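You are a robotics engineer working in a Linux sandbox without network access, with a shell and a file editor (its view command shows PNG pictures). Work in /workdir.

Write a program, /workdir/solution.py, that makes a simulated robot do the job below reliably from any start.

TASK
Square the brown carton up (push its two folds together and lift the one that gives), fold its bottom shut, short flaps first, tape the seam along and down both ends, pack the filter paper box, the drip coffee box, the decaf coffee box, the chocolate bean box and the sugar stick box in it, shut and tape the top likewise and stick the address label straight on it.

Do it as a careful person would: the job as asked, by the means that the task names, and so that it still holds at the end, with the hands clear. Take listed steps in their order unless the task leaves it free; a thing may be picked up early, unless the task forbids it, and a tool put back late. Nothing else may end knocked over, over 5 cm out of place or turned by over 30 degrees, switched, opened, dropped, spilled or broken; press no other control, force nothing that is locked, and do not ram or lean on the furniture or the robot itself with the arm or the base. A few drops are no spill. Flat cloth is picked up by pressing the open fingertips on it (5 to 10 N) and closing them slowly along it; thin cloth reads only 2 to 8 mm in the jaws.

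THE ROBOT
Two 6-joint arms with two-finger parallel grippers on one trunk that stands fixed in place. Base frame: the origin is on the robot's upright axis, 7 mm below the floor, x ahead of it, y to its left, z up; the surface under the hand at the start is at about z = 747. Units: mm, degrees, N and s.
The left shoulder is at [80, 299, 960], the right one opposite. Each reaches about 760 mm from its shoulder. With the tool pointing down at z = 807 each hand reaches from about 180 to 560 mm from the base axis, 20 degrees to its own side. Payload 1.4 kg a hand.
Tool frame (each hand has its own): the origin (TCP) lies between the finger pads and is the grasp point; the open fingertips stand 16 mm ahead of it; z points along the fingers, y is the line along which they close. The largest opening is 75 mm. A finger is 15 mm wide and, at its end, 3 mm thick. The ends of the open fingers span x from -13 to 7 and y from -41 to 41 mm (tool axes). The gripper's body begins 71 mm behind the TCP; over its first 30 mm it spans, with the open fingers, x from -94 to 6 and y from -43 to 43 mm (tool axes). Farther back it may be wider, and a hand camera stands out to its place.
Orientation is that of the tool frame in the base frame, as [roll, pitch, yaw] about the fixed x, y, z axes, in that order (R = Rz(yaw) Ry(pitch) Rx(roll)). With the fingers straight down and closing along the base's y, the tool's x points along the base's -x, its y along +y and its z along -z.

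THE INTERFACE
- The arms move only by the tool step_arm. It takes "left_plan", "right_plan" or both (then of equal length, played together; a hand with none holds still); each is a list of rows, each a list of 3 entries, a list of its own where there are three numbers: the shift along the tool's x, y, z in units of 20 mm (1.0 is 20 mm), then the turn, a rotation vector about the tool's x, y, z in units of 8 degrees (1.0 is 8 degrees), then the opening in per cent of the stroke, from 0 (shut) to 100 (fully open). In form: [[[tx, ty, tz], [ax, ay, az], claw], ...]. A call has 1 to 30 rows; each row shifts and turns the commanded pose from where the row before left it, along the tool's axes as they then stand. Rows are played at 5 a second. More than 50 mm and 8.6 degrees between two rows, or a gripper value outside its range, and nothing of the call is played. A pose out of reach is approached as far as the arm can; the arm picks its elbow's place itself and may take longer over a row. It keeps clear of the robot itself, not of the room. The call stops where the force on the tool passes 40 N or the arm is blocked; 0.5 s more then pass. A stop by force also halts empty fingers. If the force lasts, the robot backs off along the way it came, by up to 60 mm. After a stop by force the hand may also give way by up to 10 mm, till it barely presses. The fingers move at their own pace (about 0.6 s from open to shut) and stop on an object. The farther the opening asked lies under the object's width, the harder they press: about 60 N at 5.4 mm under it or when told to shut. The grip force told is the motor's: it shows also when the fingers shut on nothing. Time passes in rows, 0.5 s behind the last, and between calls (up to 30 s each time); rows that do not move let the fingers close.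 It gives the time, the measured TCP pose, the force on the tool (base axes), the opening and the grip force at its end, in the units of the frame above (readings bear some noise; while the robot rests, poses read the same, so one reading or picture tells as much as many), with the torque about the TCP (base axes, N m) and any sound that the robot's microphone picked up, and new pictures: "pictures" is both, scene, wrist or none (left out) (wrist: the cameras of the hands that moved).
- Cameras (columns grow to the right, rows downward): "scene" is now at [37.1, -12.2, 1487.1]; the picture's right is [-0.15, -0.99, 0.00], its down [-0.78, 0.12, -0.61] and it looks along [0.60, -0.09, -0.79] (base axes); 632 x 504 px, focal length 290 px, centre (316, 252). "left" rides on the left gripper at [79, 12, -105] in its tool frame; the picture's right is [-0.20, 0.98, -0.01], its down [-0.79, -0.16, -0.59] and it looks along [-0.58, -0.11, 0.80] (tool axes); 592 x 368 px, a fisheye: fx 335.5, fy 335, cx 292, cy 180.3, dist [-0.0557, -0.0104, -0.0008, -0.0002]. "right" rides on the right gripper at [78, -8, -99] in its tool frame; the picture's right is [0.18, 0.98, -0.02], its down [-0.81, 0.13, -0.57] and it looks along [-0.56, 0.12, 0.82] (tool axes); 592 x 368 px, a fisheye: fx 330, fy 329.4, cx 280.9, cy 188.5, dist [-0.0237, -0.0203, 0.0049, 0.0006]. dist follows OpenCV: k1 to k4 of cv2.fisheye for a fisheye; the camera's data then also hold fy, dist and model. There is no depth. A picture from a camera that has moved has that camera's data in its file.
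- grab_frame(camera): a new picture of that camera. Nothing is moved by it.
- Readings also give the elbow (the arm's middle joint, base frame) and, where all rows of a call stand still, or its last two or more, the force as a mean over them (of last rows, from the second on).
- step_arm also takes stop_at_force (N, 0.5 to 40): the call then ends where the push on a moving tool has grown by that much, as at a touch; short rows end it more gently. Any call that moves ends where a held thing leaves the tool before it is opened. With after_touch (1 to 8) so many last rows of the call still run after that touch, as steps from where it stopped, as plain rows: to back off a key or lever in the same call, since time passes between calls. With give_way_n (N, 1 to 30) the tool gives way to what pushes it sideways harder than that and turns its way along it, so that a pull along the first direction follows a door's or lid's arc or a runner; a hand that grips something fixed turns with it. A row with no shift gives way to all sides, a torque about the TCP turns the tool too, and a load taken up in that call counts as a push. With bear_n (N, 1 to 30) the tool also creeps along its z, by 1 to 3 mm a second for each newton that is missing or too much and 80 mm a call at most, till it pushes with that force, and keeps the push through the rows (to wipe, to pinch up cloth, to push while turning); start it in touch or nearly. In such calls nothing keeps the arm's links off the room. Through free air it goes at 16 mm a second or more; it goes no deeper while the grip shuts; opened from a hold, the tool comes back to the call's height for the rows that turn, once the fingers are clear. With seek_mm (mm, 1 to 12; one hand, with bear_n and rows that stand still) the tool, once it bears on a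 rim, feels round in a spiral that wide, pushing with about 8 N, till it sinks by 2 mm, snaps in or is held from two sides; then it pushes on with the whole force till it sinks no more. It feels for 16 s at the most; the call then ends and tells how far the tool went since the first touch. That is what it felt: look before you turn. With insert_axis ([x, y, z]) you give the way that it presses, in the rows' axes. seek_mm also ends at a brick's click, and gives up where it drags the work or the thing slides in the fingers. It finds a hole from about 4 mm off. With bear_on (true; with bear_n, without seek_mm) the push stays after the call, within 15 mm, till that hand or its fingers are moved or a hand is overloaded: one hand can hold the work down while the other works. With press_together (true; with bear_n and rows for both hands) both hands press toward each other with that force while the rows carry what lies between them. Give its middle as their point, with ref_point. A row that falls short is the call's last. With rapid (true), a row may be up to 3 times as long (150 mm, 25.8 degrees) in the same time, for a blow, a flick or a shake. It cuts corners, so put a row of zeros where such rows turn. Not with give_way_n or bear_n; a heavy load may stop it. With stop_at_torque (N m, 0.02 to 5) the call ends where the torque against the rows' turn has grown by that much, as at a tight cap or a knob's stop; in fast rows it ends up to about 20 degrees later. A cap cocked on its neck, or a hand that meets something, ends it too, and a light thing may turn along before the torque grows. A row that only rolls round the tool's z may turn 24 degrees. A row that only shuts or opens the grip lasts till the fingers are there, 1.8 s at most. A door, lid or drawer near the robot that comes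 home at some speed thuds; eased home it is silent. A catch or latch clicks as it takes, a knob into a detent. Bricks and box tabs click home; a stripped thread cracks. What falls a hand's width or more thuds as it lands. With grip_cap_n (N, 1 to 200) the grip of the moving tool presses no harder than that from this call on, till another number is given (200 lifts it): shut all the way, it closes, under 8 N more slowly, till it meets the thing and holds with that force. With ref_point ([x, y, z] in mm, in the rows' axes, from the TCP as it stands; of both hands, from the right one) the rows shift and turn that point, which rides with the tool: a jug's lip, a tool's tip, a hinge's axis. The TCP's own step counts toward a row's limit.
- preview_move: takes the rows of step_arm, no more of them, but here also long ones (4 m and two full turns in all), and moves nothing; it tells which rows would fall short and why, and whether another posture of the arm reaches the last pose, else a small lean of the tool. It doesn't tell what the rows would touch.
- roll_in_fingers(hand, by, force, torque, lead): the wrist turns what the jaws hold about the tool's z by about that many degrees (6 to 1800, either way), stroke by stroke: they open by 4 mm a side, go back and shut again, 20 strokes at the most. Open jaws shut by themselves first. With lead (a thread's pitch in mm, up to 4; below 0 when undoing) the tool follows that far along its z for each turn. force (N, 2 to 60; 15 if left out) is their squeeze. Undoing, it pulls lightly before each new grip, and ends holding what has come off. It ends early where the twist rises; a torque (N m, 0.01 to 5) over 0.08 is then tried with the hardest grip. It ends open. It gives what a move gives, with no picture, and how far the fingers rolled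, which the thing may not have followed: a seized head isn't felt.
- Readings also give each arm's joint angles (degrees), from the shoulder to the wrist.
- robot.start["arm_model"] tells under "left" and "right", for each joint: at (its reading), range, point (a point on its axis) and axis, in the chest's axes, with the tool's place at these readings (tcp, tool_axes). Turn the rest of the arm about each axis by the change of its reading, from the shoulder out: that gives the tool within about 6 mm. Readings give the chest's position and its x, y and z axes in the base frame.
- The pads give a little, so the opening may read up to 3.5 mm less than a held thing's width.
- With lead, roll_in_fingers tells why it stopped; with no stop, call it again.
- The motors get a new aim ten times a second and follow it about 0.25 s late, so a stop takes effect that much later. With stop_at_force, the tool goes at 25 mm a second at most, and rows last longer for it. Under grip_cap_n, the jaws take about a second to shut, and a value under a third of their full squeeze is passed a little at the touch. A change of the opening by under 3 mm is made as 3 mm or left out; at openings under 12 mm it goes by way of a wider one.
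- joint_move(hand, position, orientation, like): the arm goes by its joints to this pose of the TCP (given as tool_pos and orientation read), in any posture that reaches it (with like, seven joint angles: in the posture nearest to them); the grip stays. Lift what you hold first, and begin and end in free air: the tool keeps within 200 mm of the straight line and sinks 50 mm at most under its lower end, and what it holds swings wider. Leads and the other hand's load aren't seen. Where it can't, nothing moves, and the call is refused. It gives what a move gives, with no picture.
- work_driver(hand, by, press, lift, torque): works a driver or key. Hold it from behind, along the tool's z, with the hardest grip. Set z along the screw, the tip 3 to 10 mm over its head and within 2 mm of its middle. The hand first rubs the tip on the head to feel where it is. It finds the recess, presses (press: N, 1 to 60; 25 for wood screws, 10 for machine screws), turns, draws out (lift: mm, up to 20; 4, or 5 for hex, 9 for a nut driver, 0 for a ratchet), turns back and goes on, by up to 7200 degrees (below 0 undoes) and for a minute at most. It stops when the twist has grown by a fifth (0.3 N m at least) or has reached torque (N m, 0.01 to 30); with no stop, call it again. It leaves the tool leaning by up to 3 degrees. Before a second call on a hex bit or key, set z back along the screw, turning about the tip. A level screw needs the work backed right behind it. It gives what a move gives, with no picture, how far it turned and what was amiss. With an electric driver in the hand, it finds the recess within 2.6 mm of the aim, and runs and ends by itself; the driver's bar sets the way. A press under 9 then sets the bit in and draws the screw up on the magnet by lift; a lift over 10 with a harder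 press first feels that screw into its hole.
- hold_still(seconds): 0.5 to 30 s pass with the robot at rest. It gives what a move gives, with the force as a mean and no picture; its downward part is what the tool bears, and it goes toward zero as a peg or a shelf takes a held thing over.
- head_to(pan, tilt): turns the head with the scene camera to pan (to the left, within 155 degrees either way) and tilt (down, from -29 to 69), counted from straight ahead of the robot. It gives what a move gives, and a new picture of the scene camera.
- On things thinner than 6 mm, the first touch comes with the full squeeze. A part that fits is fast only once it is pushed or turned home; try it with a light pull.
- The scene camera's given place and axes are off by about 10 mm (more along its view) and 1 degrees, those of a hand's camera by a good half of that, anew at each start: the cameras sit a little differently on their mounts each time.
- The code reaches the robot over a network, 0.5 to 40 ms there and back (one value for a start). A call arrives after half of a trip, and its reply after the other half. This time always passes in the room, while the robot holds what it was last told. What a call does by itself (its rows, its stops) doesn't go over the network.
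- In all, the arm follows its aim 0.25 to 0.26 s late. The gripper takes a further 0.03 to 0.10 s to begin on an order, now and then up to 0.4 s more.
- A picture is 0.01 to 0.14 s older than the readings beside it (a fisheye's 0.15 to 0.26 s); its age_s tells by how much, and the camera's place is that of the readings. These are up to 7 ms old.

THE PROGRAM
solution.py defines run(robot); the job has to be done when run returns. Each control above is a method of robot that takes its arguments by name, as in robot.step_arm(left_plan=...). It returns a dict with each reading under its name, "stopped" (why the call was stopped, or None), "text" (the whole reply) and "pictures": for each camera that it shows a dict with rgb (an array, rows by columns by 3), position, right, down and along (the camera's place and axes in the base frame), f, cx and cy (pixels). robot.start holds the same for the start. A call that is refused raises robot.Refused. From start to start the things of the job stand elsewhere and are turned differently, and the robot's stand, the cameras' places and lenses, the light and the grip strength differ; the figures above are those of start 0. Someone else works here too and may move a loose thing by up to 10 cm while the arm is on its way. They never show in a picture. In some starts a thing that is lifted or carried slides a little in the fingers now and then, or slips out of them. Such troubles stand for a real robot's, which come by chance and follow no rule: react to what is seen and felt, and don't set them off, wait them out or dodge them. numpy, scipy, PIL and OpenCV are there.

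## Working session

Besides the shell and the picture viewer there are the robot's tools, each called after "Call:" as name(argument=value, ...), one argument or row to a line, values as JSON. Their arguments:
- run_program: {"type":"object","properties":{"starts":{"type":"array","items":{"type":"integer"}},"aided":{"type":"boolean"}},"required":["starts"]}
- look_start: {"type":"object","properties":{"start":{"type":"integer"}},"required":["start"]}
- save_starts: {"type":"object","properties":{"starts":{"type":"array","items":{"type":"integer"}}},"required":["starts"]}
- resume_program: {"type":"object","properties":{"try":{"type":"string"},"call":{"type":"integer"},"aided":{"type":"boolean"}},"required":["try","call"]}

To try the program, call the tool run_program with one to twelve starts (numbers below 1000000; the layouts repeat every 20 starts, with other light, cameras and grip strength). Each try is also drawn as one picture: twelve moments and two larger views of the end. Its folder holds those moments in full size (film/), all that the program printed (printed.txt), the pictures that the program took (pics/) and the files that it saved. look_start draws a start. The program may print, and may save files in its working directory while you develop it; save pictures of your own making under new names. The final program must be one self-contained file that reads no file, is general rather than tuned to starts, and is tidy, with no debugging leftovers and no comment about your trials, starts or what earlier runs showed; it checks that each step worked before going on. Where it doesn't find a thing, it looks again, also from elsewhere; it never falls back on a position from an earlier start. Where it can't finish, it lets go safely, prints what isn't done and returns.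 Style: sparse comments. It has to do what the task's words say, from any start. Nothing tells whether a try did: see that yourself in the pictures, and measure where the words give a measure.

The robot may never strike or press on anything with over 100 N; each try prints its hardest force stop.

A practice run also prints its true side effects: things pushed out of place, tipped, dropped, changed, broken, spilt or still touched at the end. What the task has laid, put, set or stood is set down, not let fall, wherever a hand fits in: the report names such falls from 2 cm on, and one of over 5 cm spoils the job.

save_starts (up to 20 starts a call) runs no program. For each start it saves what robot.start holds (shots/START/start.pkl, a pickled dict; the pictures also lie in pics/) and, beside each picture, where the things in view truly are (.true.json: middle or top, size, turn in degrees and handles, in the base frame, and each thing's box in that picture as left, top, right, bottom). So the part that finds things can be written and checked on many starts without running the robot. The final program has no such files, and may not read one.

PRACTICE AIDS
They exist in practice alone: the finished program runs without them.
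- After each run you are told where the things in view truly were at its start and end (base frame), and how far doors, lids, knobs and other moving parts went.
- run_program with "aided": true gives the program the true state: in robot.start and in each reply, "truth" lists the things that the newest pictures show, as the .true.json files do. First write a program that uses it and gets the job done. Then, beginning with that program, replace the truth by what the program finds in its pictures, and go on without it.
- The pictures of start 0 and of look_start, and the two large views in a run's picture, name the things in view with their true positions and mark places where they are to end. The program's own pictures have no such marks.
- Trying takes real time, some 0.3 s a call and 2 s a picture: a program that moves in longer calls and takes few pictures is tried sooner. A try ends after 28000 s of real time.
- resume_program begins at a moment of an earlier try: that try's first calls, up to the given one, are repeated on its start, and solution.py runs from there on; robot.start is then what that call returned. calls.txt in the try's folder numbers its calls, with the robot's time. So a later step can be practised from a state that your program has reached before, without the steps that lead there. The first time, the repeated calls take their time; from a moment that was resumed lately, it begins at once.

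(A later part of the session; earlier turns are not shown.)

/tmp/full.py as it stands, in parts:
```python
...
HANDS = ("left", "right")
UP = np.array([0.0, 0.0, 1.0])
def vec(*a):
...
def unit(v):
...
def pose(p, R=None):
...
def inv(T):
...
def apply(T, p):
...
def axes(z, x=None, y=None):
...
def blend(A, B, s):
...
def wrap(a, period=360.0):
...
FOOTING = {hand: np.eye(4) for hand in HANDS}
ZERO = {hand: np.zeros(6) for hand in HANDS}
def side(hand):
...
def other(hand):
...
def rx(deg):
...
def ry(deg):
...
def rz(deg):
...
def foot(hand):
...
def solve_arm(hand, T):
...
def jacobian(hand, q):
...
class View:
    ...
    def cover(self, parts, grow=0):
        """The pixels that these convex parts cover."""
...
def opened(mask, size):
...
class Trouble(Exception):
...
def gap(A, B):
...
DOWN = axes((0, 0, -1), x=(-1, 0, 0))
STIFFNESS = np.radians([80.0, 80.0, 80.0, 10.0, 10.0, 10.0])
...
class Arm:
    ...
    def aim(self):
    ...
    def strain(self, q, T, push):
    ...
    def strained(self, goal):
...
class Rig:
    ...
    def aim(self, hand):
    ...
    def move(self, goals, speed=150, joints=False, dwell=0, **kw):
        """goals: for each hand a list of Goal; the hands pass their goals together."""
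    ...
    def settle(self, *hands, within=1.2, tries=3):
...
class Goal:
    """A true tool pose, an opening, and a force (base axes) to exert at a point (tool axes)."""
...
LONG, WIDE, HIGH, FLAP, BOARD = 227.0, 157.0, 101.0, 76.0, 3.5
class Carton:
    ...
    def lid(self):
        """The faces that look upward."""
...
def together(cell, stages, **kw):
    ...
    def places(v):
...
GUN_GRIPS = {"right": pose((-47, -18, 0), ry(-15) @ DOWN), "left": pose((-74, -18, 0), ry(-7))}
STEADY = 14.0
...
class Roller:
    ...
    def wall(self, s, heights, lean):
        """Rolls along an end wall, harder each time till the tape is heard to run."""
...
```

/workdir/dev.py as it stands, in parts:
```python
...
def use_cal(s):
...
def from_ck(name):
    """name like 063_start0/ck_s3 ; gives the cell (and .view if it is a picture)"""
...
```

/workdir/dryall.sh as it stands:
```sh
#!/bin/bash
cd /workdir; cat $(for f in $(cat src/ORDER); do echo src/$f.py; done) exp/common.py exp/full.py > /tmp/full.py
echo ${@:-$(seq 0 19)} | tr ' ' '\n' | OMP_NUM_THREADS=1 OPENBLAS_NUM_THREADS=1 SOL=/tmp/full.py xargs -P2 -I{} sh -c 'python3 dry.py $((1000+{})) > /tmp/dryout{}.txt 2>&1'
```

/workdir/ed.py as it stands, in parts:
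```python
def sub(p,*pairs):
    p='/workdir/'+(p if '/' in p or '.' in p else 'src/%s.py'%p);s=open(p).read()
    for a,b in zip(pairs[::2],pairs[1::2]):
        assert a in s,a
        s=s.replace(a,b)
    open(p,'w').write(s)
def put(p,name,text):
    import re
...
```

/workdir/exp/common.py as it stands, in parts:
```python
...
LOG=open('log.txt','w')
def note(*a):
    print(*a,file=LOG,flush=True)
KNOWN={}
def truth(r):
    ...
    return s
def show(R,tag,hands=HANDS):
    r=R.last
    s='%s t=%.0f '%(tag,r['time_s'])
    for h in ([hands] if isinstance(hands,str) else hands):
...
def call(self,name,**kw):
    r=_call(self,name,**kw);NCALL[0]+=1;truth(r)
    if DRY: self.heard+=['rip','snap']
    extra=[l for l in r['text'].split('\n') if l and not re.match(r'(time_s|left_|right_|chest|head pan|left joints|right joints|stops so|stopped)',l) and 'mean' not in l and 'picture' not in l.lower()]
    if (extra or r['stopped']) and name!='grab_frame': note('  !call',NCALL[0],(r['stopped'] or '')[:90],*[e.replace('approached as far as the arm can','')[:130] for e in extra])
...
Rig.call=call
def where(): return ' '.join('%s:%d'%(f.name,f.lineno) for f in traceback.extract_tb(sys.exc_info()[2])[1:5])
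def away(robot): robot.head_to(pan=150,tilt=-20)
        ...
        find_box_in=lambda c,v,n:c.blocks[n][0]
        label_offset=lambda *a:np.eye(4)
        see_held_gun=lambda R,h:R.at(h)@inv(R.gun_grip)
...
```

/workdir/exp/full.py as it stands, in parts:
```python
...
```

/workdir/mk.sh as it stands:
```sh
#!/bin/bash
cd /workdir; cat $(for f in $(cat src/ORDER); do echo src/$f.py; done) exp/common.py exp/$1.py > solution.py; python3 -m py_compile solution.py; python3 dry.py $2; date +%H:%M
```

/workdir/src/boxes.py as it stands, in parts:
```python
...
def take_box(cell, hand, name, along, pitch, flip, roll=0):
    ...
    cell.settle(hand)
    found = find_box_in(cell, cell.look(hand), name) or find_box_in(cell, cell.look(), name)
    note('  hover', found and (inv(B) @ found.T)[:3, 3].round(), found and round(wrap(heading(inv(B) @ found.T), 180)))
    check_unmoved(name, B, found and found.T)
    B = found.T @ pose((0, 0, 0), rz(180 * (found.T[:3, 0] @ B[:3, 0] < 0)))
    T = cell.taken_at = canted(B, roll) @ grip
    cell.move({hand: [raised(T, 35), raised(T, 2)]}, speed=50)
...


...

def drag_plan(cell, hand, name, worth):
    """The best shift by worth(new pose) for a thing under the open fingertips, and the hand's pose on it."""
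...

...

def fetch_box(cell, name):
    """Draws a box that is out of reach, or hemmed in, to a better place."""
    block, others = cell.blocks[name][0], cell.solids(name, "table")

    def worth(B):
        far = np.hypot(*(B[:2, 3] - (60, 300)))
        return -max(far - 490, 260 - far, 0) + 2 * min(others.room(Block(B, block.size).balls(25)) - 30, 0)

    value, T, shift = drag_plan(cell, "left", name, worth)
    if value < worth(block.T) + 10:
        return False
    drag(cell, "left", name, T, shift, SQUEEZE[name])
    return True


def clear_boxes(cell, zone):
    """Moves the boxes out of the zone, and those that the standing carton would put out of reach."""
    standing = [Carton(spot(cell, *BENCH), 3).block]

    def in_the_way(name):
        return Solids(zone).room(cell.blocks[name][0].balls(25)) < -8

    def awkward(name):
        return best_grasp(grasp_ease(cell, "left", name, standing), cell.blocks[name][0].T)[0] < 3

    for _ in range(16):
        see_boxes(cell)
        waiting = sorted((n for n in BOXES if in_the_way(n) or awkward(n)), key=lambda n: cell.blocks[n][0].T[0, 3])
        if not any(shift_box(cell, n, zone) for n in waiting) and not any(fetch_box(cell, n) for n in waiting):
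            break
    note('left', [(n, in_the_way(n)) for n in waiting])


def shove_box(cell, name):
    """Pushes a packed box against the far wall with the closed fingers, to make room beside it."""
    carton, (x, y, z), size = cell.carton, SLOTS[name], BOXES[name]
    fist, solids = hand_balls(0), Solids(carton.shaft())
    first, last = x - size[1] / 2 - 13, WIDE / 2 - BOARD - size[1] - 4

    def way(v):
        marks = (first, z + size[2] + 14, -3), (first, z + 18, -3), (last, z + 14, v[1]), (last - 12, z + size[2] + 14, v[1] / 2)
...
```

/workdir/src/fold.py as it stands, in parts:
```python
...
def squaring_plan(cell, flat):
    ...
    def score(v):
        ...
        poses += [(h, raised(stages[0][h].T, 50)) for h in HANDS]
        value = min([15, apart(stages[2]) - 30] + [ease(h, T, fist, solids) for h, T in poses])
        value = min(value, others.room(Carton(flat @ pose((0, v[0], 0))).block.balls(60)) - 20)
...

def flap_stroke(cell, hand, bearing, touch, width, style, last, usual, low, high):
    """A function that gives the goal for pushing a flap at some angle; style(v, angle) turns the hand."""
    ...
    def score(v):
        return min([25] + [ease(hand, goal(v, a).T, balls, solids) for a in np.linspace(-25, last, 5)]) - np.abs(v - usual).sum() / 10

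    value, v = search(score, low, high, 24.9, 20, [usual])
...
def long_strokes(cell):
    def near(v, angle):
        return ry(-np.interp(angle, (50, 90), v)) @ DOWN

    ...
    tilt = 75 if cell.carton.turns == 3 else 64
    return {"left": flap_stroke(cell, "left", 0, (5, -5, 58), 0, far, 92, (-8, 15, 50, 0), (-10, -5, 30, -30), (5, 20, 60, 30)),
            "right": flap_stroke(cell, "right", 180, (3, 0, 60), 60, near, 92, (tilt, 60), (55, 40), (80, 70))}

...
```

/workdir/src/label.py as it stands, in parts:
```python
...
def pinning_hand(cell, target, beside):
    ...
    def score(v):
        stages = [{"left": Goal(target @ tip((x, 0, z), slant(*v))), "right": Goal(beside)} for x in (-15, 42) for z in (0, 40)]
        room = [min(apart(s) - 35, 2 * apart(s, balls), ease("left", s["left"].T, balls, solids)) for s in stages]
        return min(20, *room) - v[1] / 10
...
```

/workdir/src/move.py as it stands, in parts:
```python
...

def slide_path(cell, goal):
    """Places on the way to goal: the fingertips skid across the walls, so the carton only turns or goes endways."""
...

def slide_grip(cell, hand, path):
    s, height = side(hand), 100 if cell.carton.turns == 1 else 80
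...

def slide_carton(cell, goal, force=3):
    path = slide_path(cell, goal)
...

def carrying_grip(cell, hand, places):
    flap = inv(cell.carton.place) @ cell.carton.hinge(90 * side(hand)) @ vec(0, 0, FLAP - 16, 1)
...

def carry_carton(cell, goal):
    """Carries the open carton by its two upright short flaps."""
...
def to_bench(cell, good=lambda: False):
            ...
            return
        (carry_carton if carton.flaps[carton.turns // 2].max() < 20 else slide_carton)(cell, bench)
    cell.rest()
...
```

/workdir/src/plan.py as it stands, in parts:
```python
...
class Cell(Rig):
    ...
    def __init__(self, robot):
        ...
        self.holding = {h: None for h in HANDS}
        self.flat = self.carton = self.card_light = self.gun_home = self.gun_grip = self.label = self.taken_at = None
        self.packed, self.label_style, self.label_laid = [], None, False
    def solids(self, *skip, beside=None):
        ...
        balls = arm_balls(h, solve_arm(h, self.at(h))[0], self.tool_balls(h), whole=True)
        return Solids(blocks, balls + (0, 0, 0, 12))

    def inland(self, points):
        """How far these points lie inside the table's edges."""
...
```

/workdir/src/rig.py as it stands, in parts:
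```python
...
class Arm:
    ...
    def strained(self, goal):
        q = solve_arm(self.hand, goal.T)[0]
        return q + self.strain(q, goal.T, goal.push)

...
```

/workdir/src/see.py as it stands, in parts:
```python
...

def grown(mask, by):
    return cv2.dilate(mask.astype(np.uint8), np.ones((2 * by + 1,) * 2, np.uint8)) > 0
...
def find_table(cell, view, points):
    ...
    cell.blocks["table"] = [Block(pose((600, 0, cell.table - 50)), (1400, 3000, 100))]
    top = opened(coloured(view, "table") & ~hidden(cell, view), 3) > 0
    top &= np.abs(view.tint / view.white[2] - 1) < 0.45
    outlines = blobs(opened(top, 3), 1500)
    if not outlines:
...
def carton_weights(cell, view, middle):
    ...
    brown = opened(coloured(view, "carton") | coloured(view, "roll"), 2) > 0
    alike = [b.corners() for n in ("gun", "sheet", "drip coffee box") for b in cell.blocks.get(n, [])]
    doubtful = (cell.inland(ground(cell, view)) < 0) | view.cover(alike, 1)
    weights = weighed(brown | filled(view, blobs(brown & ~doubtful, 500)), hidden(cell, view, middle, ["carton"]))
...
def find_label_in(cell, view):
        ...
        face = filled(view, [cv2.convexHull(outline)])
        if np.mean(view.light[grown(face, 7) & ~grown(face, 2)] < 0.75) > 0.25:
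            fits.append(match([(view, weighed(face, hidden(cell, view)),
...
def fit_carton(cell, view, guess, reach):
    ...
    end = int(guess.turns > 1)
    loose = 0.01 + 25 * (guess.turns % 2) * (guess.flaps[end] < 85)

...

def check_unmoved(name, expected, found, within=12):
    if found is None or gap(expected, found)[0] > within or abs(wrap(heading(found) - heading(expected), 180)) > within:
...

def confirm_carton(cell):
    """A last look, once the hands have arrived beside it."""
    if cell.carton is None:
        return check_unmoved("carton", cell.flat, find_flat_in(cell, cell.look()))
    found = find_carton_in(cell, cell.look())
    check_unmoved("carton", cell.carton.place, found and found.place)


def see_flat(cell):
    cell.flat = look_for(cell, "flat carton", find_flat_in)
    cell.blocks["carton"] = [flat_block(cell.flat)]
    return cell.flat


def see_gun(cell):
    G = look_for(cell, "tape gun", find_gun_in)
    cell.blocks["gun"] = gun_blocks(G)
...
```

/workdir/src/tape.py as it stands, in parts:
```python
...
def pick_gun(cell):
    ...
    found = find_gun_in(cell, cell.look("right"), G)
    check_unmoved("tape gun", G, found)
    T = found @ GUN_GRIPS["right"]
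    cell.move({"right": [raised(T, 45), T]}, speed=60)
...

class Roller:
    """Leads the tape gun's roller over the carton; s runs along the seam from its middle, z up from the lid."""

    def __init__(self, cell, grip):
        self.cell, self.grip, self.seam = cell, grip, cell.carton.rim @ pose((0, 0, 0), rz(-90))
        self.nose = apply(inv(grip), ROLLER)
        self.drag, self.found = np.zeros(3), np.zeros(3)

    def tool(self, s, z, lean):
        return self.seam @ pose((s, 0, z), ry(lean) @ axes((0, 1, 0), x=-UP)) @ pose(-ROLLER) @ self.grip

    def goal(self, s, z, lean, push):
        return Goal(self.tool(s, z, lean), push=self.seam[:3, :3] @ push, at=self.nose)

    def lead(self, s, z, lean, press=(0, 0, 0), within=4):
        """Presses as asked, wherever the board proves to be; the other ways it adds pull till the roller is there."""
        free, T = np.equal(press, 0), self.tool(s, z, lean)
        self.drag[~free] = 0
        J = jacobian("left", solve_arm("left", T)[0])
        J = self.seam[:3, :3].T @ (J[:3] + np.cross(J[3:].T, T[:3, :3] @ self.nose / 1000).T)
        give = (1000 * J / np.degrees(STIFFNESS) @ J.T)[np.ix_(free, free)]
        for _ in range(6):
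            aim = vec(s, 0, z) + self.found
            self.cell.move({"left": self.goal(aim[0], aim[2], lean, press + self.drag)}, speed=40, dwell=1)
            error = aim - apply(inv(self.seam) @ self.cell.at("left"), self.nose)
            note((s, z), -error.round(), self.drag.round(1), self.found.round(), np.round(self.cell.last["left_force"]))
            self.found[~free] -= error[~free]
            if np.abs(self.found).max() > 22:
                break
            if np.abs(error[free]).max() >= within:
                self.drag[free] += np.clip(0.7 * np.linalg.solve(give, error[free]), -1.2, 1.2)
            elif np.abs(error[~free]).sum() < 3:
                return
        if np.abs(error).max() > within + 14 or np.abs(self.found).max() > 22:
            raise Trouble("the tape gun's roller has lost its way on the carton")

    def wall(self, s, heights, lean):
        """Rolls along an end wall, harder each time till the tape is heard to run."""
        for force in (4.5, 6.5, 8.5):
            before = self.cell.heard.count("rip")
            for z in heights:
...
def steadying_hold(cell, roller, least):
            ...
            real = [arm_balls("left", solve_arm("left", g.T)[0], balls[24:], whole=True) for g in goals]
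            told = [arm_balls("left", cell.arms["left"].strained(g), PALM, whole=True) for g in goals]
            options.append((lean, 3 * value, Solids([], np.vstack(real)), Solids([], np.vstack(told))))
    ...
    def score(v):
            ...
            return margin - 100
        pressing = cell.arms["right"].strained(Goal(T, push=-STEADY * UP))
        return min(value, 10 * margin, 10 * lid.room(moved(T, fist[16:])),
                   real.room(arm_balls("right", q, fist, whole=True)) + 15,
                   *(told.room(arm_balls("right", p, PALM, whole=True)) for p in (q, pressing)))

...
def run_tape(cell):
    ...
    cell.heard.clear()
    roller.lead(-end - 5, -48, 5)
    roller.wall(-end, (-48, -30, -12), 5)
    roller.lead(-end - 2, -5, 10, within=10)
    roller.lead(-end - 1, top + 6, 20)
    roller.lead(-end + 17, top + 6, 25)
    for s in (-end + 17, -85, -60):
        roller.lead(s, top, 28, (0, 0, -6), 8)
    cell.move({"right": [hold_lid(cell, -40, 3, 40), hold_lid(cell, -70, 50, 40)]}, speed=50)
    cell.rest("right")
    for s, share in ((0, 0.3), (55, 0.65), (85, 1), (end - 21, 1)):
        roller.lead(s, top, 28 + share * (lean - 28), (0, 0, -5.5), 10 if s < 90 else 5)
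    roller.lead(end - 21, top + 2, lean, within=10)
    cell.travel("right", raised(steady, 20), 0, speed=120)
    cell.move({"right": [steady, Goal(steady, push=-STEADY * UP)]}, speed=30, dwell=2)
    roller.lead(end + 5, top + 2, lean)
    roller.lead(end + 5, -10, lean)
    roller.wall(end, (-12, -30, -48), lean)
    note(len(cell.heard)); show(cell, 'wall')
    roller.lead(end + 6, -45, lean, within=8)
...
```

```bash
cd /workdir && cp -r src old/src_066 && cat > /tmp/e.py <<'E'
exec(open('/workdir/ed.py').read())
put('move','slide_path','')
put('move','slide_grip','''
def slide_grip(cell, hand, places):
    """The fist on an end wall, level enough not to skid."""
    s, height = side(hand), (105, 120, 105, 82)[cell.carton.turns]
    fist, solids, own = hand_balls(0), cell.solids("carton"), Solids([cell.carton.at(np.eye(4)).block])

    def grip(v):
        return tip((0, s * LONG / 2, height), rz(v[0]) @ rx(s * v[1]) @ axes((0, -s, 0), x=UP) @ rz(v[2]))

    def score(v):
        poses = [P @ pose((0, s * off, 0)) @ grip(v) for P in places for off in (0, 22)]
        return min([25, 5 * own.room(moved(grip(v), fist[12:]))] + [ease(hand, T, fist, solids) for T in poses]) - abs(v[0]) / 3

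    value, v = search(score, (-35, -10, -180), (35, 10, 180), 23, 80)
    note('  fist', hand, round(value), v.round())
    if value < -8:
        raise Trouble("the %s hand cannot get at the carton's end" % hand)
    return grip(v)
''')
put('move','slide_carton','''
def slide_carton(cell, goal):
    start, force = cell.carton.place, 5 + len(cell.packed)
    pull = (0.2 + 0.3 * len(cell.packed)) * unit(goal[:3, 3] - start[:3, 3])
    grips = {h: slide_grip(cell, h, (start, goal)) for h in HANDS}

    def stage(share, off=0, push=0, pull=0):
        C = blend(start, goal, share)
        return {h: Goal(C @ pose((0, off * side(h), 0)) @ grips[h], 0, pull - push * side(h) * C[:3, 1]) for h in HANDS}

    for h in HANDS:
        cell.travel(h, stage(0, 22)[h].T, 0)
    confirm_carton(cell)
    cell.settle(*HANDS)
    together(cell, [stage(0), stage(0, 0, force)] + [stage(s, 0, force, pull) for s in np.linspace(0, 1, 5)], speed=45, dwell=2)
    show(cell, 'slid')
    together(cell, [stage(1, 0, force), stage(1), stage(1, 22)], speed=45)
    set_carton(cell, cell.carton.at(goal))
''')
put('move','carrying_grip','')
put('move','carry_carton','')
sub('move','(carry_carton if carton.flaps[carton.turns // 2].max() < 20 else slide_carton)(cell, bench)','slide_carton(cell, bench)')

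put('see','check_unmoved','''
def alike(expected, found, within=12):
    return found is not None and gap(expected, found)[0] < within and abs(wrap(heading(found) - heading(expected), 180)) < within


def confirm(cell, name, place, seen_there):
    """The arms may hinder a last look, so a place that a clear look has since borne out is not doubted again."""
    if not seen_there and not alike(place, cell.doubted, 4):
        cell.doubted = place
        raise Trouble("the %s is not where it was" % name)
''')
put('see','confirm_carton','''
def confirm_carton(cell):
    if cell.carton is None:
        return confirm(cell, "carton", cell.flat, alike(cell.flat, find_flat_in(cell, cell.look())))
    found = find_carton_in(cell, cell.look())
    confirm(cell, "carton", cell.carton.place, alike(cell.carton.place, found and found.place))


def confirm_box(cell, hand, name):
    view, box = cell.look(hand), cell.blocks[name][0]
    inside, edge, around = (view.cover([Block(box.T, box.size + (m, m, 0)).corners()]) & ~hidden(cell, view) for m in (-5, 5, 25))
    own = coloured(view, name)
    amiss = np.sum(bare(view) & inside) + np.sum(own & around & ~edge)
    note('  hover', round(amiss / max(inside.sum(), 1), 2), round(np.sum(own & inside) / max(inside.sum(), 1), 2))
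    confirm(cell, name, box.T, amiss <= 0.08 * inside.sum() <= 0.32 * np.sum(own & inside))
''')
sub('see','''def grown(mask''','''def bare(view):
    return coloured(view, "table") & (np.abs(view.tint / view.white[2] - 1) < 0.45)


def grown(mask''',
'''    top = opened(coloured(view, "table") & ~hidden(cell, view), 3) > 0
    top &= np.abs(view.tint / view.white[2] - 1) < 0.45
    outlines = blobs(opened(top, 3), 1500)''','''    outlines = blobs(opened(bare(view) & ~hidden(cell, view), 3), 1500)''',
'(guess.flaps[end] < 85)','(guess.flaps[end] < 45)',
'alike = [b.corners()','similar = [b.corners()','view.cover(alike, 1)','view.cover(similar, 1)',
'''        if np.mean(view.light[grown(face, 7) & ~grown(face, 2)] < 0.75) > 0.25:''',
'''        dark = (view.light < 0.45 * np.median(view.light[face])) & ~bare(view)
        if np.mean(dark[grown(face, 7) & ~grown(face, 2)]) > 0.25:''')
sub('plan','self.label = self.taken_at = None','self.label = self.taken_at = self.doubted = None')
sub('boxes','''    found = find_box_in(cell, cell.look(hand), name) or find_box_in(cell, cell.look(), name)
    note('  hover', found and (inv(B) @ found.T)[:3, 3].round(), found and round(wrap(heading(inv(B) @ found.T), 180)))
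    check_unmoved(name, B, found and found.T)
    B = found.T @ pose((0, 0, 0), rz(180 * (found.T[:3, 0] @ B[:3, 0] < 0)))
''','''    confirm_box(cell, hand, name)
''')
put('boxes','drag_plan','''
def pushed(block, point, shift):
    """Where a box slides to when a finger takes this point of it along."""
    B, spread = block.T, np.sum(block.size[:2] ** 2) / 5
    for _ in range(6):
        arm = np.cross(UP, B[:3, :3] @ point)
        turn = arm @ shift / 6 / (spread + arm @ arm)
        B = pose(B[:3, 3] + shift / 6 - turn * arm, rz(math.degrees(turn)) @ B[:3, :3])
        yield B
''')
put('boxes','drag','')
put('boxes','fetch_box','''
def fetch_box(cell, name):
    """Hooks a box that is out of reach, or hemmed in, and draws it to a better place."""
    block, fist = cell.blocks[name][0], hand_balls(0)
    outline, half, own = Block(np.eye(4), block.size).balls(25), block.size / 2, Solids([block])
    solids, others = cell.solids(name), cell.solids(name, "table")
    tight = min(10, others.room(moved(block.T, outline)) - 2)

    def worth(B):
        way = B[:2, 3] - foot("left")[:2]
        far, reach = np.linalg.norm(way), min(520 + 150 * abs(unit(way) @ B[:2, 0]), 640)
        return -max(far - reach, 260 - far, 0) + 2 * min(others.room(moved(B, outline)) - 30, 0)

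    def stroke(v):
        face = rz(90 * int(v[0]))
        point = face @ (np.abs(face.T @ half) * (1, 1.5 * (v[0] % 1 - 0.5), 1))
        R, along = slant(*v[3:]), -block.T[:3, :3] @ face @ rz(v[1])[:, 0]
        touch = tip(apply(block.T, point) - 13 * R[:, 2] / R[2, 2], R)
        return [pose(along * s) @ touch for s in (-24, v[2])], list(pushed(block, point, along * v[2]))

    def score(v):
        (first, last), places = stroke(v)
        clear = min([0, own.room(moved(first, fist)) - 3]
                    + [ease("left", raised(T, z), fist, solids) - 4 for T in (first, last) for z in (0, 30)])
        if clear < -90:
            return 10 * clear
        clear = min([clear, cell.inland(moved(places[-1], outline)).min() - 10] + [others.room(moved(B, outline)) - tight for B in places])
        return 10 * clear + worth(places[-1]) - v[2] / 10 - v[4] / 20 - max(gap(block.T, places[-1])[1] - 45, 0)

    value, v = search(score, (0, -30, 5, -70, 5, -150), (3.999, 30, 100, 70, 66, 150), samples=600)
    (first, last), places = stroke(v)
    note('fetch', name, round(worth(block.T)), round(value), v.round(1), places[-1][:2, 3].round(), round(heading(places[-1])))
    if value < worth(block.T) + 5:
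        return False
    cell.travel("left", raised(first, 30), 0)
    cell.settle("left")
    confirm_box(cell, "left", name)
    back = blend(last, first, 12 / (24 + v[2]))
    cell.move({"left": [first, Goal(last, push=WEIGHTS[name] * unit(last[:3, 3] - first[:3, 3]) / 2), back, raised(back, 35)]}, speed=40)
    cell.blocks[name] = [Block(places[-1], block.size)]
    bstate(cell, name, places[-1])
    return True
''')
sub('fold','''        return ry(-np.interp(angle, (50, 90), v)) @ DOWN''','''        return ry(angle) @ rx(np.interp(angle, (0, 45), (12, 0))) @ ry(-angle - np.interp(angle, (50, 90), v)) @ DOWN''',
'180, (3, 0, 60), 60','180, (3, 20, 60), 60')
sub('tape','''    check_unmoved("tape gun", G, found)
    T = found @ GUN_GRIPS["right"]''','''    confirm(cell, "tape gun", G, alike(G, found))
    note('  gun hover', found is not None and (inv(G) @ found)[:2, 3].round())
    T = (found if alike(G, found) else G) @ GUN_GRIPS["right"]''')
put('tape','Roller','''
class Roller:
    """Leads the tape gun's roller over the carton; s runs along the seam from its middle, z up from the lid."""

    def __init__(self, cell, grip):
        self.cell, self.grip, self.seam = cell, grip, cell.carton.rim @ pose((0, 0, 0), rz(-90))
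        self.nose = apply(inv(grip), ROLLER)
        self.drag, self.found = np.zeros(3), np.zeros(3)

    def tool(self, s, z, lean):
        return self.seam @ pose((s, 0, z), ry(lean) @ axes((0, 1, 0), x=-UP)) @ pose(-ROLLER) @ self.grip

    def goal(self, s, z, lean, push):
        return Goal(self.tool(s, z, lean), push=self.seam[:3, :3] @ push, at=self.nose)

    def lead(self, s, z, lean, press=(0, 0, 0), within=4):
        """Presses as asked, wherever the board proves to be; the other ways it adds pull till the roller is there."""
        free, T = np.equal(press, 0), self.tool(s, z, lean)
        self.drag[self.drag * press < 0], self.found[free] = 0, 0
        J = jacobian("left", solve_arm("left", T)[0])
        J = self.seam[:3, :3].T @ (J[:3] + np.cross(J[3:].T, T[:3, :3] @ self.nose / 1000).T)
        give = (1000 * J / np.degrees(STIFFNESS) @ J.T)[np.ix_(free, free)]
        for _ in range(6):
            aim, self.drag = vec(s, 0, z) + self.found, np.clip(self.drag, -2 - 2 * free, 2 + 2 * free)
            self.cell.move({"left": self.goal(aim[0], aim[2], lean, press + self.drag)}, speed=40, dwell=1)
            error = aim - apply(inv(self.seam) @ self.cell.at("left"), self.nose)
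            note('>', round(s), round(z), *-error.round().astype(int), 'd', *self.drag.round(1), 'f', round(self.found.sum()), 'p', round(np.sum(press), 1), 'r', self.cell.heard.count('rip'))
            self.found[~free] -= error[~free]
            if np.abs(self.found).max() > 24:
                break
            if np.abs(error[free]).max() >= within:
                self.drag[free] += np.clip(0.7 * np.linalg.solve(give, error[free]), -1.2, 1.2)
            elif np.abs(error[~free]).sum() < 3:
                return
        if np.abs(error).max() > within + 14 or np.abs(self.found).max() > 24:
            raise Trouble("the tape gun's roller has lost its way on the carton")

    def lay(self, stops, toward, forces, rips):
        """Rolls along these stops, harder each time till the tape has been heard to run."""
        rips += self.cell.heard.count("rip")
        for force in forces:
            for stop in stops:
                self.lead(*stop, force * vec(*toward), 7)
            if self.cell.heard.count("rip") >= rips:
                return
        raise Trouble("the tape does not take on the carton")
''')
sub('tape','''    roller.lead(-end - 5, -48, 5)
    roller.wall(-end, (-48, -30, -12), 5)
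    roller.lead(-end - 2, -5, 10, within=10)
    roller.lead(-end - 1, top + 6, 20)
    roller.lead(-end + 17, top + 6, 25)
    for s in (-end + 17, -85, -60):
        roller.lead(s, top, 28, (0, 0, -6), 8)
''','''    roller.lead(-end - 8, -48, 5)
    roller.lay([(-end, z, 5) for z in (-48, -30, -14)], (1, 0, 0), (4.5, 6.5, 8), 2)
    roller.lead(-end - 2, -5, 10, within=10)
    roller.lead(-end - 1, top + 8, 20, within=6)
    roller.lead(-102, top + 8, 25, within=5)
    roller.lay([(s, top, 28) for s in (-102, -80, -55)], -UP, (7.5, 10, 12), 2)
''','''    for s, share in ((0, 0.3), (55, 0.65), (85, 1), (end - 21, 1)):
        roller.lead(s, top, 28 + share * (lean - 28), (0, 0, -5.5), 10 if s < 90 else 5)
    roller.lead(end - 21, top + 2, lean, within=10)
''','''    roller.lay([(s, top, 32) for s in (-45, -15, 20)], -UP, (7.5, 10, 12), 2)
    roller.lay([(s, top, 36) for s in (30, 65, 92)], -UP, (7.5, 10, 12), 2)
    roller.lead(92, top + 8, 40, within=10)
    roller.lead(100, top + 8, lean, within=8)
''','''    roller.lead(end + 5, top + 2, lean)
    roller.lead(end + 5, -10, lean)
    roller.wall(end, (-12, -30, -48), lean)
''','''    roller.lead(end + 7, top + 4, lean, within=6)
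    roller.lead(end + 7, -12, lean, within=5)
    roller.lay([(end, z, lean) for z in (-14, -32, -50)], (-1, 0, 0), (4.5, 6.5, 8), 2)
''')
sub('main','tries=4','tries=7')
sub('exp/common.py',"(time_s|left_","(heard: (rip|, )+$|time_s|left_","self.heard+=['rip','snap']","self.heard+=['rip','rip','snap']",
"        label_offset=","        confirm_box=lambda *a:None\n        label_offset=",
"def where()","""_play=Rig.play
def play(self,paths,**kw):
    q={h:solve_arm(h,self.arms[h].sent)[0] for h in HANDS};m=999
    for i in range(0,len(next(iter(paths.values()))),2):
        for h,p in paths.items(): g=Goal(p[i][0]);g.push=p[i][2];q[h]=self.arms[h].strained(g)-ZERO[h]
        m=min(m,Solids([],arm_balls('left',q['left'],PALM,True)).room(arm_balls('right',q['right'],PALM,True)))
    if m<33: note('  tight',round(m),*['%s:%d'%(f.name,f.lineno) for f in traceback.extract_stack()[-5:-2]])
    return _play(self,paths,**kw)
Rig.play=play
def where()""","TRIES=3","TRIES=4")
E
python3 /tmp/e.py && cat dryall.sh && ./mk.sh full 8 && grep -v '^>' /tmp/dry_start8/log.txt | cut -c1-120 | grep -vE '^(open|90|over|short|long|near|sole|out|slid|in|dragged|wall) t=' | head -90
```

```text
#!/bin/bash
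cd /workdir; cat $(for f in $(cat src/ORDER); do echo src/$f.py; done) exp/common.py exp/full.py > /tmp/full.py
echo ${@:-$(seq 0 19)} | tr ' ' '\n' | OMP_NUM_THREADS=1 OPENBLAS_NUM_THREADS=1 SOL=/tmp/full.py xargs -P2 -I{} sh -c 'python3 dry.py $((1000+{})) > /tmp/dryout{}.txt 2>&1'
> 132 -12 0 0 0 d 0.0 0.0 0.0 f 0 p 0 r 50
> 126 -14 0 0 0 d 0.0 0.0 0.0 f 0 p -4.5 r 52
> 126 -32 0 0 0 d 0.0 0.0 0.0 f 0 p -4.5 r 54
> 126 -50 0 0 0 d 0.0 0.0 0.0 f 0 p -4.5 r 56
84
> 132 -45 0 0 0 d 0.0 0.0 0.0 f 0 p 0 r 60
STEP 10 stick the label on call 350 t 961 05:15 cpu 89
label plan 6 [57.2 29.8 -0.1 -0.6]
pin 10 [-80.3   3.   54.5]
  tight 19 persist:2370 stick_label:2278 lay_label:2255
  tight 24 lay_label:2256 rest:825 travel:819
STEP 11 END call 370
STEP 11 END call 370
dry ok
05:15
STEP 0 look the table over call 0 t 0 05:14 cpu 1
STEP 1 make room call 2 t 4 05:14 cpu 1
shift filter paper box None -1 None
shift chocolate bean box None -1 None
shift decaf coffee box None -1 None
fetch filter paper box -105 -34 [  1.  -24.7  76.4  -4.4  40.4 -13. ] [645. -15.] 115
shift chocolate bean box None -1 None
shift decaf coffee box None -1 None
fetch chocolate bean box -97 -7 [  3.  -18.1  50.1  11.3  38.3  85.6] [684. 275.] 132
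shift decaf coffee box None -1 None
fetch decaf coffee box -70 -10 [  0.8 -16.5  70.1 -10.7  53.5 -89.6] [680. 459.] -22
left []
STEP 2 square the carton call 12 t 49 05:14 cpu 17
square 14 [-76.  -0.  10.  -0. -34.  15.  41.  -0.]
{'left': np.float64(0.000984909168323611), 'right': np.float64(0.9573513242152103)}
STEP 3 turn its bottom up call 35 t 110 05:14 cpu 21
hug [411.  84.] 8 18
  fist left 20 [16. 10. 68.]
  fist right 23 [  -5.    9. -106.]
STEP 4 fold the bottom call 52 t 162 05:14 cpu 22
flap 90.0 24 [12. -2. 48.]
flap -90.0 25 [12.  0. 55.]
flap 0 23 [-10.  11.  50.  13.]
flap 180 25 [63. 60.]
  tight 21 shut_flaps:2326 fold_flaps:1720 push_flaps:1670
flap 0 23 [-10.  11.  50.  13.]
flap 180 25 [63. 60.]
  tight 26 shut_flaps:2326 fold_flaps:1722 push_flaps:1670
STEP 5 tape the bottom call 70 t 235 05:14 cpu 26
  gun hover [0. 0.]
steady 50 100 [  8.2 -55.  -51.8  97.1  21.5 166. ]
  tight 29 tape_seam:2333 run_tape:1900 travel:819
84
STEP 6 turn it top up call 138 t 396 05:14 cpu 27
hug [462. 135.] -2 1
hug [430.  65.] 4 1
hug [425.  40.] 1 6
hug [430.  90.] 7 11
  fist left 20 [16. 10. 60.]
  fist right 23 [  -6.    7. -106.]
hug [430.  90.] 7 11
stand left 9 [12.8 67.3 17.3]
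left []
STEP 7 pack the boxes call 162 t 463 05:15 cpu 50
  fist left 17 [ 15.  10. 104.]
  fist right 23 [  -5.   10. -108.]
pack filter paper box 6 [-27.2  48. ] -98
shift filter paper box left 13 [-23.2  47.1   0.2  -4.5   0.9  -1.  569.4 455.3 -90.7]
pack filter paper box 6 [39. -8.] 6
pack drip coffee box 9 [14.7 40.8] 9
shove 3 [28.2  9.8 -0.8]
pack decaf coffee box 8 [-2.5 46.1] -2
shift decaf coffee box left 41 [ -4.9  48.   -0.9   7.7  -1.    0.  540.  530.  -25. ]
pack decaf coffee box 8 [13.5 40.1] 8
pack chocolate bean box 10 [ 6.5 48. ] -90
shift chocolate bean box left 37 [  2.3  43.3   0.6 -11.9   1.    0.  490.  530.  -75. ]
pack chocolate bean box 10 [  3.4 -18.7] 10
pack sugar stick box 11 [11.3 40.5] 11
STEP 8 fold the top call 253 t 717 05:15 cpu 81
flap 90.0 24 [12. -6. 51.]
flap -90.0 25 [12.  0. 55.]
flap 0 25 [-8. 15. 50.  0.]
flap 180 25 [80. 60.]
sole 20 [0. 0.]
near0 t=765 l[486 86 852] e[0 0 0] F[0 0 0] o0 r[366 118 902] e[0 0 0] F[0 0 0] o60  
near10 t=766 l[486 86 852] e[0 0 0] F[0 0 0] o0 r[376 118 901] e[0 0 0] F[0 0 0] o60  
near25 t=767 l[486 86 852] e[0 0 0] F[0 0 0] o0 r[391 118 897] e[0 0 0] F[0 0 0] o60  
near48 t=769 l[486 86 852] e[0 0 0] F[0 0 0] o0 r[411 117 884] e[0 0 0] F[0 0 0] o60  
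flap 0 25 [-8. 15. 50.  0.]
flap 180 25 [80. 60.]
STEP 9 tape the top call 284 t 803 05:15 cpu 88
  gun hover [0. 0.]
steady 39 85 [  5.9 -14.8 -25.9  38.2  29.3 -11.2]
84
STEP 10 stick the label on call 350 t 961 05:15 cpu 89
label plan 6 [57.2 29.8 -0.1 -0.6]
pin 10 [-80.3   3.   54.5]
  tight 19 persist:2370 stick_label:2278 lay_label:2255
  tight 24 lay_label:2256 rest:825 travel:819
STEP 11 END call 370
```

```bash
cd /workdir && sed -i 's/python3 dry.py $2;/python3 dry.py $2 | tail -3;/' mk.sh && cat > /tmp/a.py <<'E'
exec(open('/workdir/dev.py').read())
c=from_ck('/tmp/dry_start8/ck_s4')
for turns in (1,):
  S=long_strokes(c)
  for a,f in ((-22,0),(0,0),(25,5),(45,5),(70,5),(92,6)):
    st={h:S[h](a,f) for h in HANDS}
    l,r=(arm_balls(h,c.arms[h].strained(st[h])-ZERO[h],PALM,True) for h in HANDS)
    D=cdist(l[:,:3],r[:,:3])-l[:,3:]-r[:,3];i,j=np.unravel_index(D.argmin(),D.shape)
    print(a,round(D.min()),i,l[i].round(),j,r[j].round(),solve_arm('left',st['left'].T)[0].round(),round(apart(st)))
print(ZERO,[FOOTING[h][:3,3] for h in HANDS])
for s in range(20):
    use_cal(s);print(s,*[ZERO[h].round() for h in HANDS],*[FOOTING[h][:3,3].round() for h in HANDS])
E
python3 /tmp/a.py | head -40
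```

```text
flap 0 23 [-10.  11.  50.  13.]
flap 180 25 [63. 60.]
-22 62 23 [ 265.  273. 1143.   50.] 17 [ 235.  131. 1152.   34.] [  7.  48.  48.  70.  41. -96.] 59
0 52 23 [ 241.  275. 1165.   50.] 17 [ 259.  141. 1156.   34.] [  7.  41.  59.  66.  41. -96.] 49
25 45 22 [ 299.  266. 1216.   48.] 17 [ 301.  162. 1143.   34.] [  7.  40.  60.  71.  40. -95.] 37
45 27 6 [ 439.  157. 1068.   11.] 8 [ 391.  147. 1064.   11.] [  7.  40.  62.  73.  40. -95.] 45
70 20 6 [ 441.  158. 1048.   11.] 8 [ 403.  148. 1033.   11.] [  7.  42.  63.  76.  40. -95.] 29
92 32 6 [ 451.  160. 1023.   11.] 8 [404. 149. 998.  11.] [  7.  45.  62.  78.  39. -95.] 26
{'left': array([ 0.2,  0.4, -0.1, -1.3,  0.8,  0.8]), 'right': array([ 0.2,  0.2, -0.2,  2.7,  0.7, -1.5])} [array([10.5, -1.1, -0.7]), array([21.2, -3.8, -4.3])]
0 [ 0.  0.  0.  3.  0. -5.] [ 0.  1. -0.  1.  1. -1.] [28.  1. -3.] [21.  1. -1.]
1 [ 0.  0.  0. -2. -0. -5.] [ 0.  0. -0.  0.  2. -0.] [12. -2. -1.] [12.  3. -2.]
2 [-1.  0.  0.  2. -2.  1.] [-1.  0. -0.  2. -2.  1.] [25.  4. -2.] [15. -4. -1.]
3 [ 0.  0.  0. -4.  0. -2.] [ 0.  1. -0.  2.  2. -0.] [-4. -3.  1.] [20.  1. -3.]
4 [-0.  0.  0.  0. -0.  2.] [-0.  0.  0.  1. -1.  1.] [11.  4. -2.] [19. -2. -2.]
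5 [0. 1. 0. 2. 2. 4.] [-0.  1. -0.  1. -3.  1.] [24.  6. -3.] [19. -7. -2.]
6 [-0.  1.  0. -1.  0. -6.] [ 0.  0. -0. -0.  1. -4.] [17. -5. -1.] [ 5.  3. -0.]
7 [-0. -0.  0.  0. -1.  0.] [-0. -0.  0. -1.  0.  1.] [11.  3. -1.] [ 8. -1. -0.]
8 [ 0.  0. -0. -1.  1.  1.] [ 0.  0. -0.  3.  1. -1.] [11. -1. -1.] [21. -4. -4.]
9 [-0. -0.  0.  3. -1. -0.] [-0.  0. -0.  1. -0.  2.] [24.  5. -3.] [13. -4. -0.]
10 [-1.  0.  0. -1. -1. -2.] [-1.  1. -0. -0. -3.  4.] [10.  1. -1.] [17. -9. -2.]
11 [-0.  0.  0.  3. -1.  3.] [-0.  0. -0.  4. -1. -7.] [30.  0.  1.] [31. -2. -3.]
12 [ 0.  0. -0.  1.  1. -2.] [ 0.  0. -0. -2.  1.  3.] [17. -1. -2.] [5. 2. 0.]
13 [-0. -0.  0.  1. -0. -1.] [ 0.  0. -0. -2.  1. -2.] [16.  1. -3.] [ 2.  1. -0.]
14 [ 0.  1.  0. -2.  1.  2.] [0. 0. 0. 1. 1. 2.] [10.  3. -2.] [18.  3. -1.]
15 [-0. -0. -0. -1.  0.  0.] [-0.  1. -0.  1. -1. -3.] [ 1. -0.  0.] [25.  0. -3.]
16 [ 0.  1. -1. -5. -1.  4.] [ 0.  1. -0.  3.  1.  2.] [-7.  3.  2.] [24. -5. -4.]
17 [ 0.  1. -0.  0.  1.  2.] [-0.  0. -0.  2.  0. -2.] [19.  0. -1.] [19.  1. -2.]
18 [0. 0. 0. 1. 0. 1.] [-0.  0.  0.  3. -1.  1.] [18.  2.  1.] [25. -5. -1.]
19 [ 0.  0.  0.  1.  0. -1.] [ 0. -0. -0. -3.  1.  0.] [24.  0. -3.] [-7. -2. -1.]
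```

```bash
cd /workdir && cat > /tmp/e.py <<'E'
exec(open('/workdir/ed.py').read())
sub('rig','''        return q + self.strain(q, goal.T, goal.push)''','''        return q + self.strain(q, goal.T, goal.push) - ZERO[self.hand]''')
put('fold','apart','')
sub('plan','''    def inland(self''','''    def told_balls(self, hand, goal):
        """Where the robot's own guard against collisions takes the arm to be."""
        return moved(inv(FOOTING[hand]), arm_balls(hand, self.arms[hand].strained(goal), PALM, whole=True))

    def apart(self, stage, balls=PALM):
        """The room between the two arms at these goals."""
        left, right = (arm_balls(h, solve_arm(h, stage[h].T)[0], balls, whole=True) for h in HANDS)
        told = [self.told_balls(h, stage[h]) for h in HANDS]
        return min(1.5 * Solids([], left).room(right), Solids([], told[0]).room(told[1]) - 25)

    def inland(self''',
'''        return Solids(blocks, balls + (0, 0, 0, 12))''','''        told = moved(FOOTING[beside], self.told_balls(h, Goal(self.aim(h), push=self.arms[h].push[:3])))
        return Solids(blocks, np.vstack([balls + (0, 0, 0, 8), told + (0, 0, 0, 15)]))''')
sub('fold','apart(stages[2]) - 30','cell.apart(stages[2])',
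'style, last, usual, low, high):','style, last, usual, low, high, beside=None):',
'''        return min([25] + [ease(hand, goal(v, a).T, balls, solids) for a in np.linspace(-25, last, 5)]) - np.abs(v - usual).sum() / 10
''','''        room = [ease(hand, goal(v, a).T, balls, solids) for a in np.linspace(-25, last, 5)]
        room += [cell.apart({hand: goal(v, a, 5), other(hand): beside(a, 5)}) + 10 for a in (25, 50, 70, 90) if beside]
        return min(25, *room) - np.abs(v - usual).sum() / 10
''',
'''    return {"left": flap_stroke(cell, "left", 0, (5, -5, 58), 0, far, 92, (-8, 15, 50, 0), (-10, -5, 30, -30), (5, 20, 60, 30)),
            "right": flap_stroke(cell, "right", 180, (3, 20, 60), 60, near, 92, (tilt, 60), (55, 40), (80, 70))}''',
'''    right = flap_stroke(cell, "right", 180, (3, 20, 60), 60, near, 92, (tilt, 60), (55, 40), (80, 70))
    left = flap_stroke(cell, "left", 0, (5, -5, 58), 0, far, 92, (-8, 15, 50, 0), (-10, -5, 30, -30), (5, 20, 60, 30), right)
    return {"left": left, "right": right}''')
sub('tape','''[arm_balls("left", cell.arms["left"].strained(g), PALM, whole=True) for g in goals]''','''[cell.told_balls("left", g) for g in goals]''',
'''        pressing = cell.arms["right"].strained(Goal(T, push=-STEADY * UP))
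''','','''told.room(arm_balls("right", p, PALM, whole=True)) for p in (q, pressing)''','''told.room(cell.told_balls("right", Goal(T, push=-f * UP))) for f in (0, STEADY)''')
sub('label','''{"left": Goal(target @ tip((x, 0, z), slant(*v))), "right": Goal(beside)} for x in (-15, 42) for z in (0, 40)]''',
'''{"left": Goal(target @ tip((x, 0, z), slant(*v)), push=-force * UP), "right": Goal(beside)}
                  for x, z, force in ((-15, 0, 9), (-15, 0, 0), (-15, 40, 0), (42, 40, 0))]''',
'min(apart(s) - 35, 2 * apart(s, balls), ease','min(cell.apart(s, balls), ease')
sub('exp/common.py',"q[h]=self.arms[h].strained(g)-ZERO[h]","q[h]=self.arms[h].strained(g)",
"Solids([],arm_balls('left',q['left'],PALM,True)).room(arm_balls('right',q['right'],PALM,True))","Solids([],moved(inv(FOOTING['left']),arm_balls('left',q['left'],PALM,True))).room(moved(inv(FOOTING['right']),arm_balls('right',q['right'],PALM,True)))",
"def show(R,tag,hands=HANDS):\n","def show(R,tag,hands=HANDS):\n    if DRY: return\n",
"def note(*a):\n","def note(*a):\n    if DRY and str(a[0])=='>': return\n")
E
python3 /tmp/e.py && ./mk.sh full 8 && grep -E 'tight|steady|pin|flap 0|TROU|CRASH' /tmp/dry_start8/log.txt | cut -c1-120
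```

```text
STEP 11 END call 346
STEP 11 END call 346
dry ok
05:17
flap 0 23 [-10.  11.  55.  10.]
flap 0 23 [-10.  11.  55.  10.]
steady 48 100 [  8.5 -51.9 -47.2 105.8  25.1 163.6]
  tight 25 persist:2378 tape_seam:2341 run_tape:1901
flap 0 25 [-8. 15. 50.  0.]
flap 0 25 [-8. 15. 50.  0.]
steady 39 85 [  5.4 -23.3 -39.6  54.5  25.5  12.1]
  tight 27 persist:2378 tape_seam:2341 run_tape:1901
pin 17 [-95.2  29.1  82.9]
  tight 27 stick_label:2286 lay_label:2261 go:383
  tight 15 persist:2378 stick_label:2286 lay_label:2263
  tight 23 lay_label:2264 rest:836 travel:830
```

```bash
cd /workdir && sed -n '1901p;2261p;2263p' solution.py | cut -c1-150
```

```text
    cell.move({"right": [hold_lid(cell, -40, 3, 40), hold_lid(cell, -70, 50, 40)]}, speed=50)
    cell.go("right", right(-35, 12), speed=20)
    cell.move({"left": [left(-12, 0), left(-12, 0, 12), left(30, 0, 40)]}, speed=40)
```

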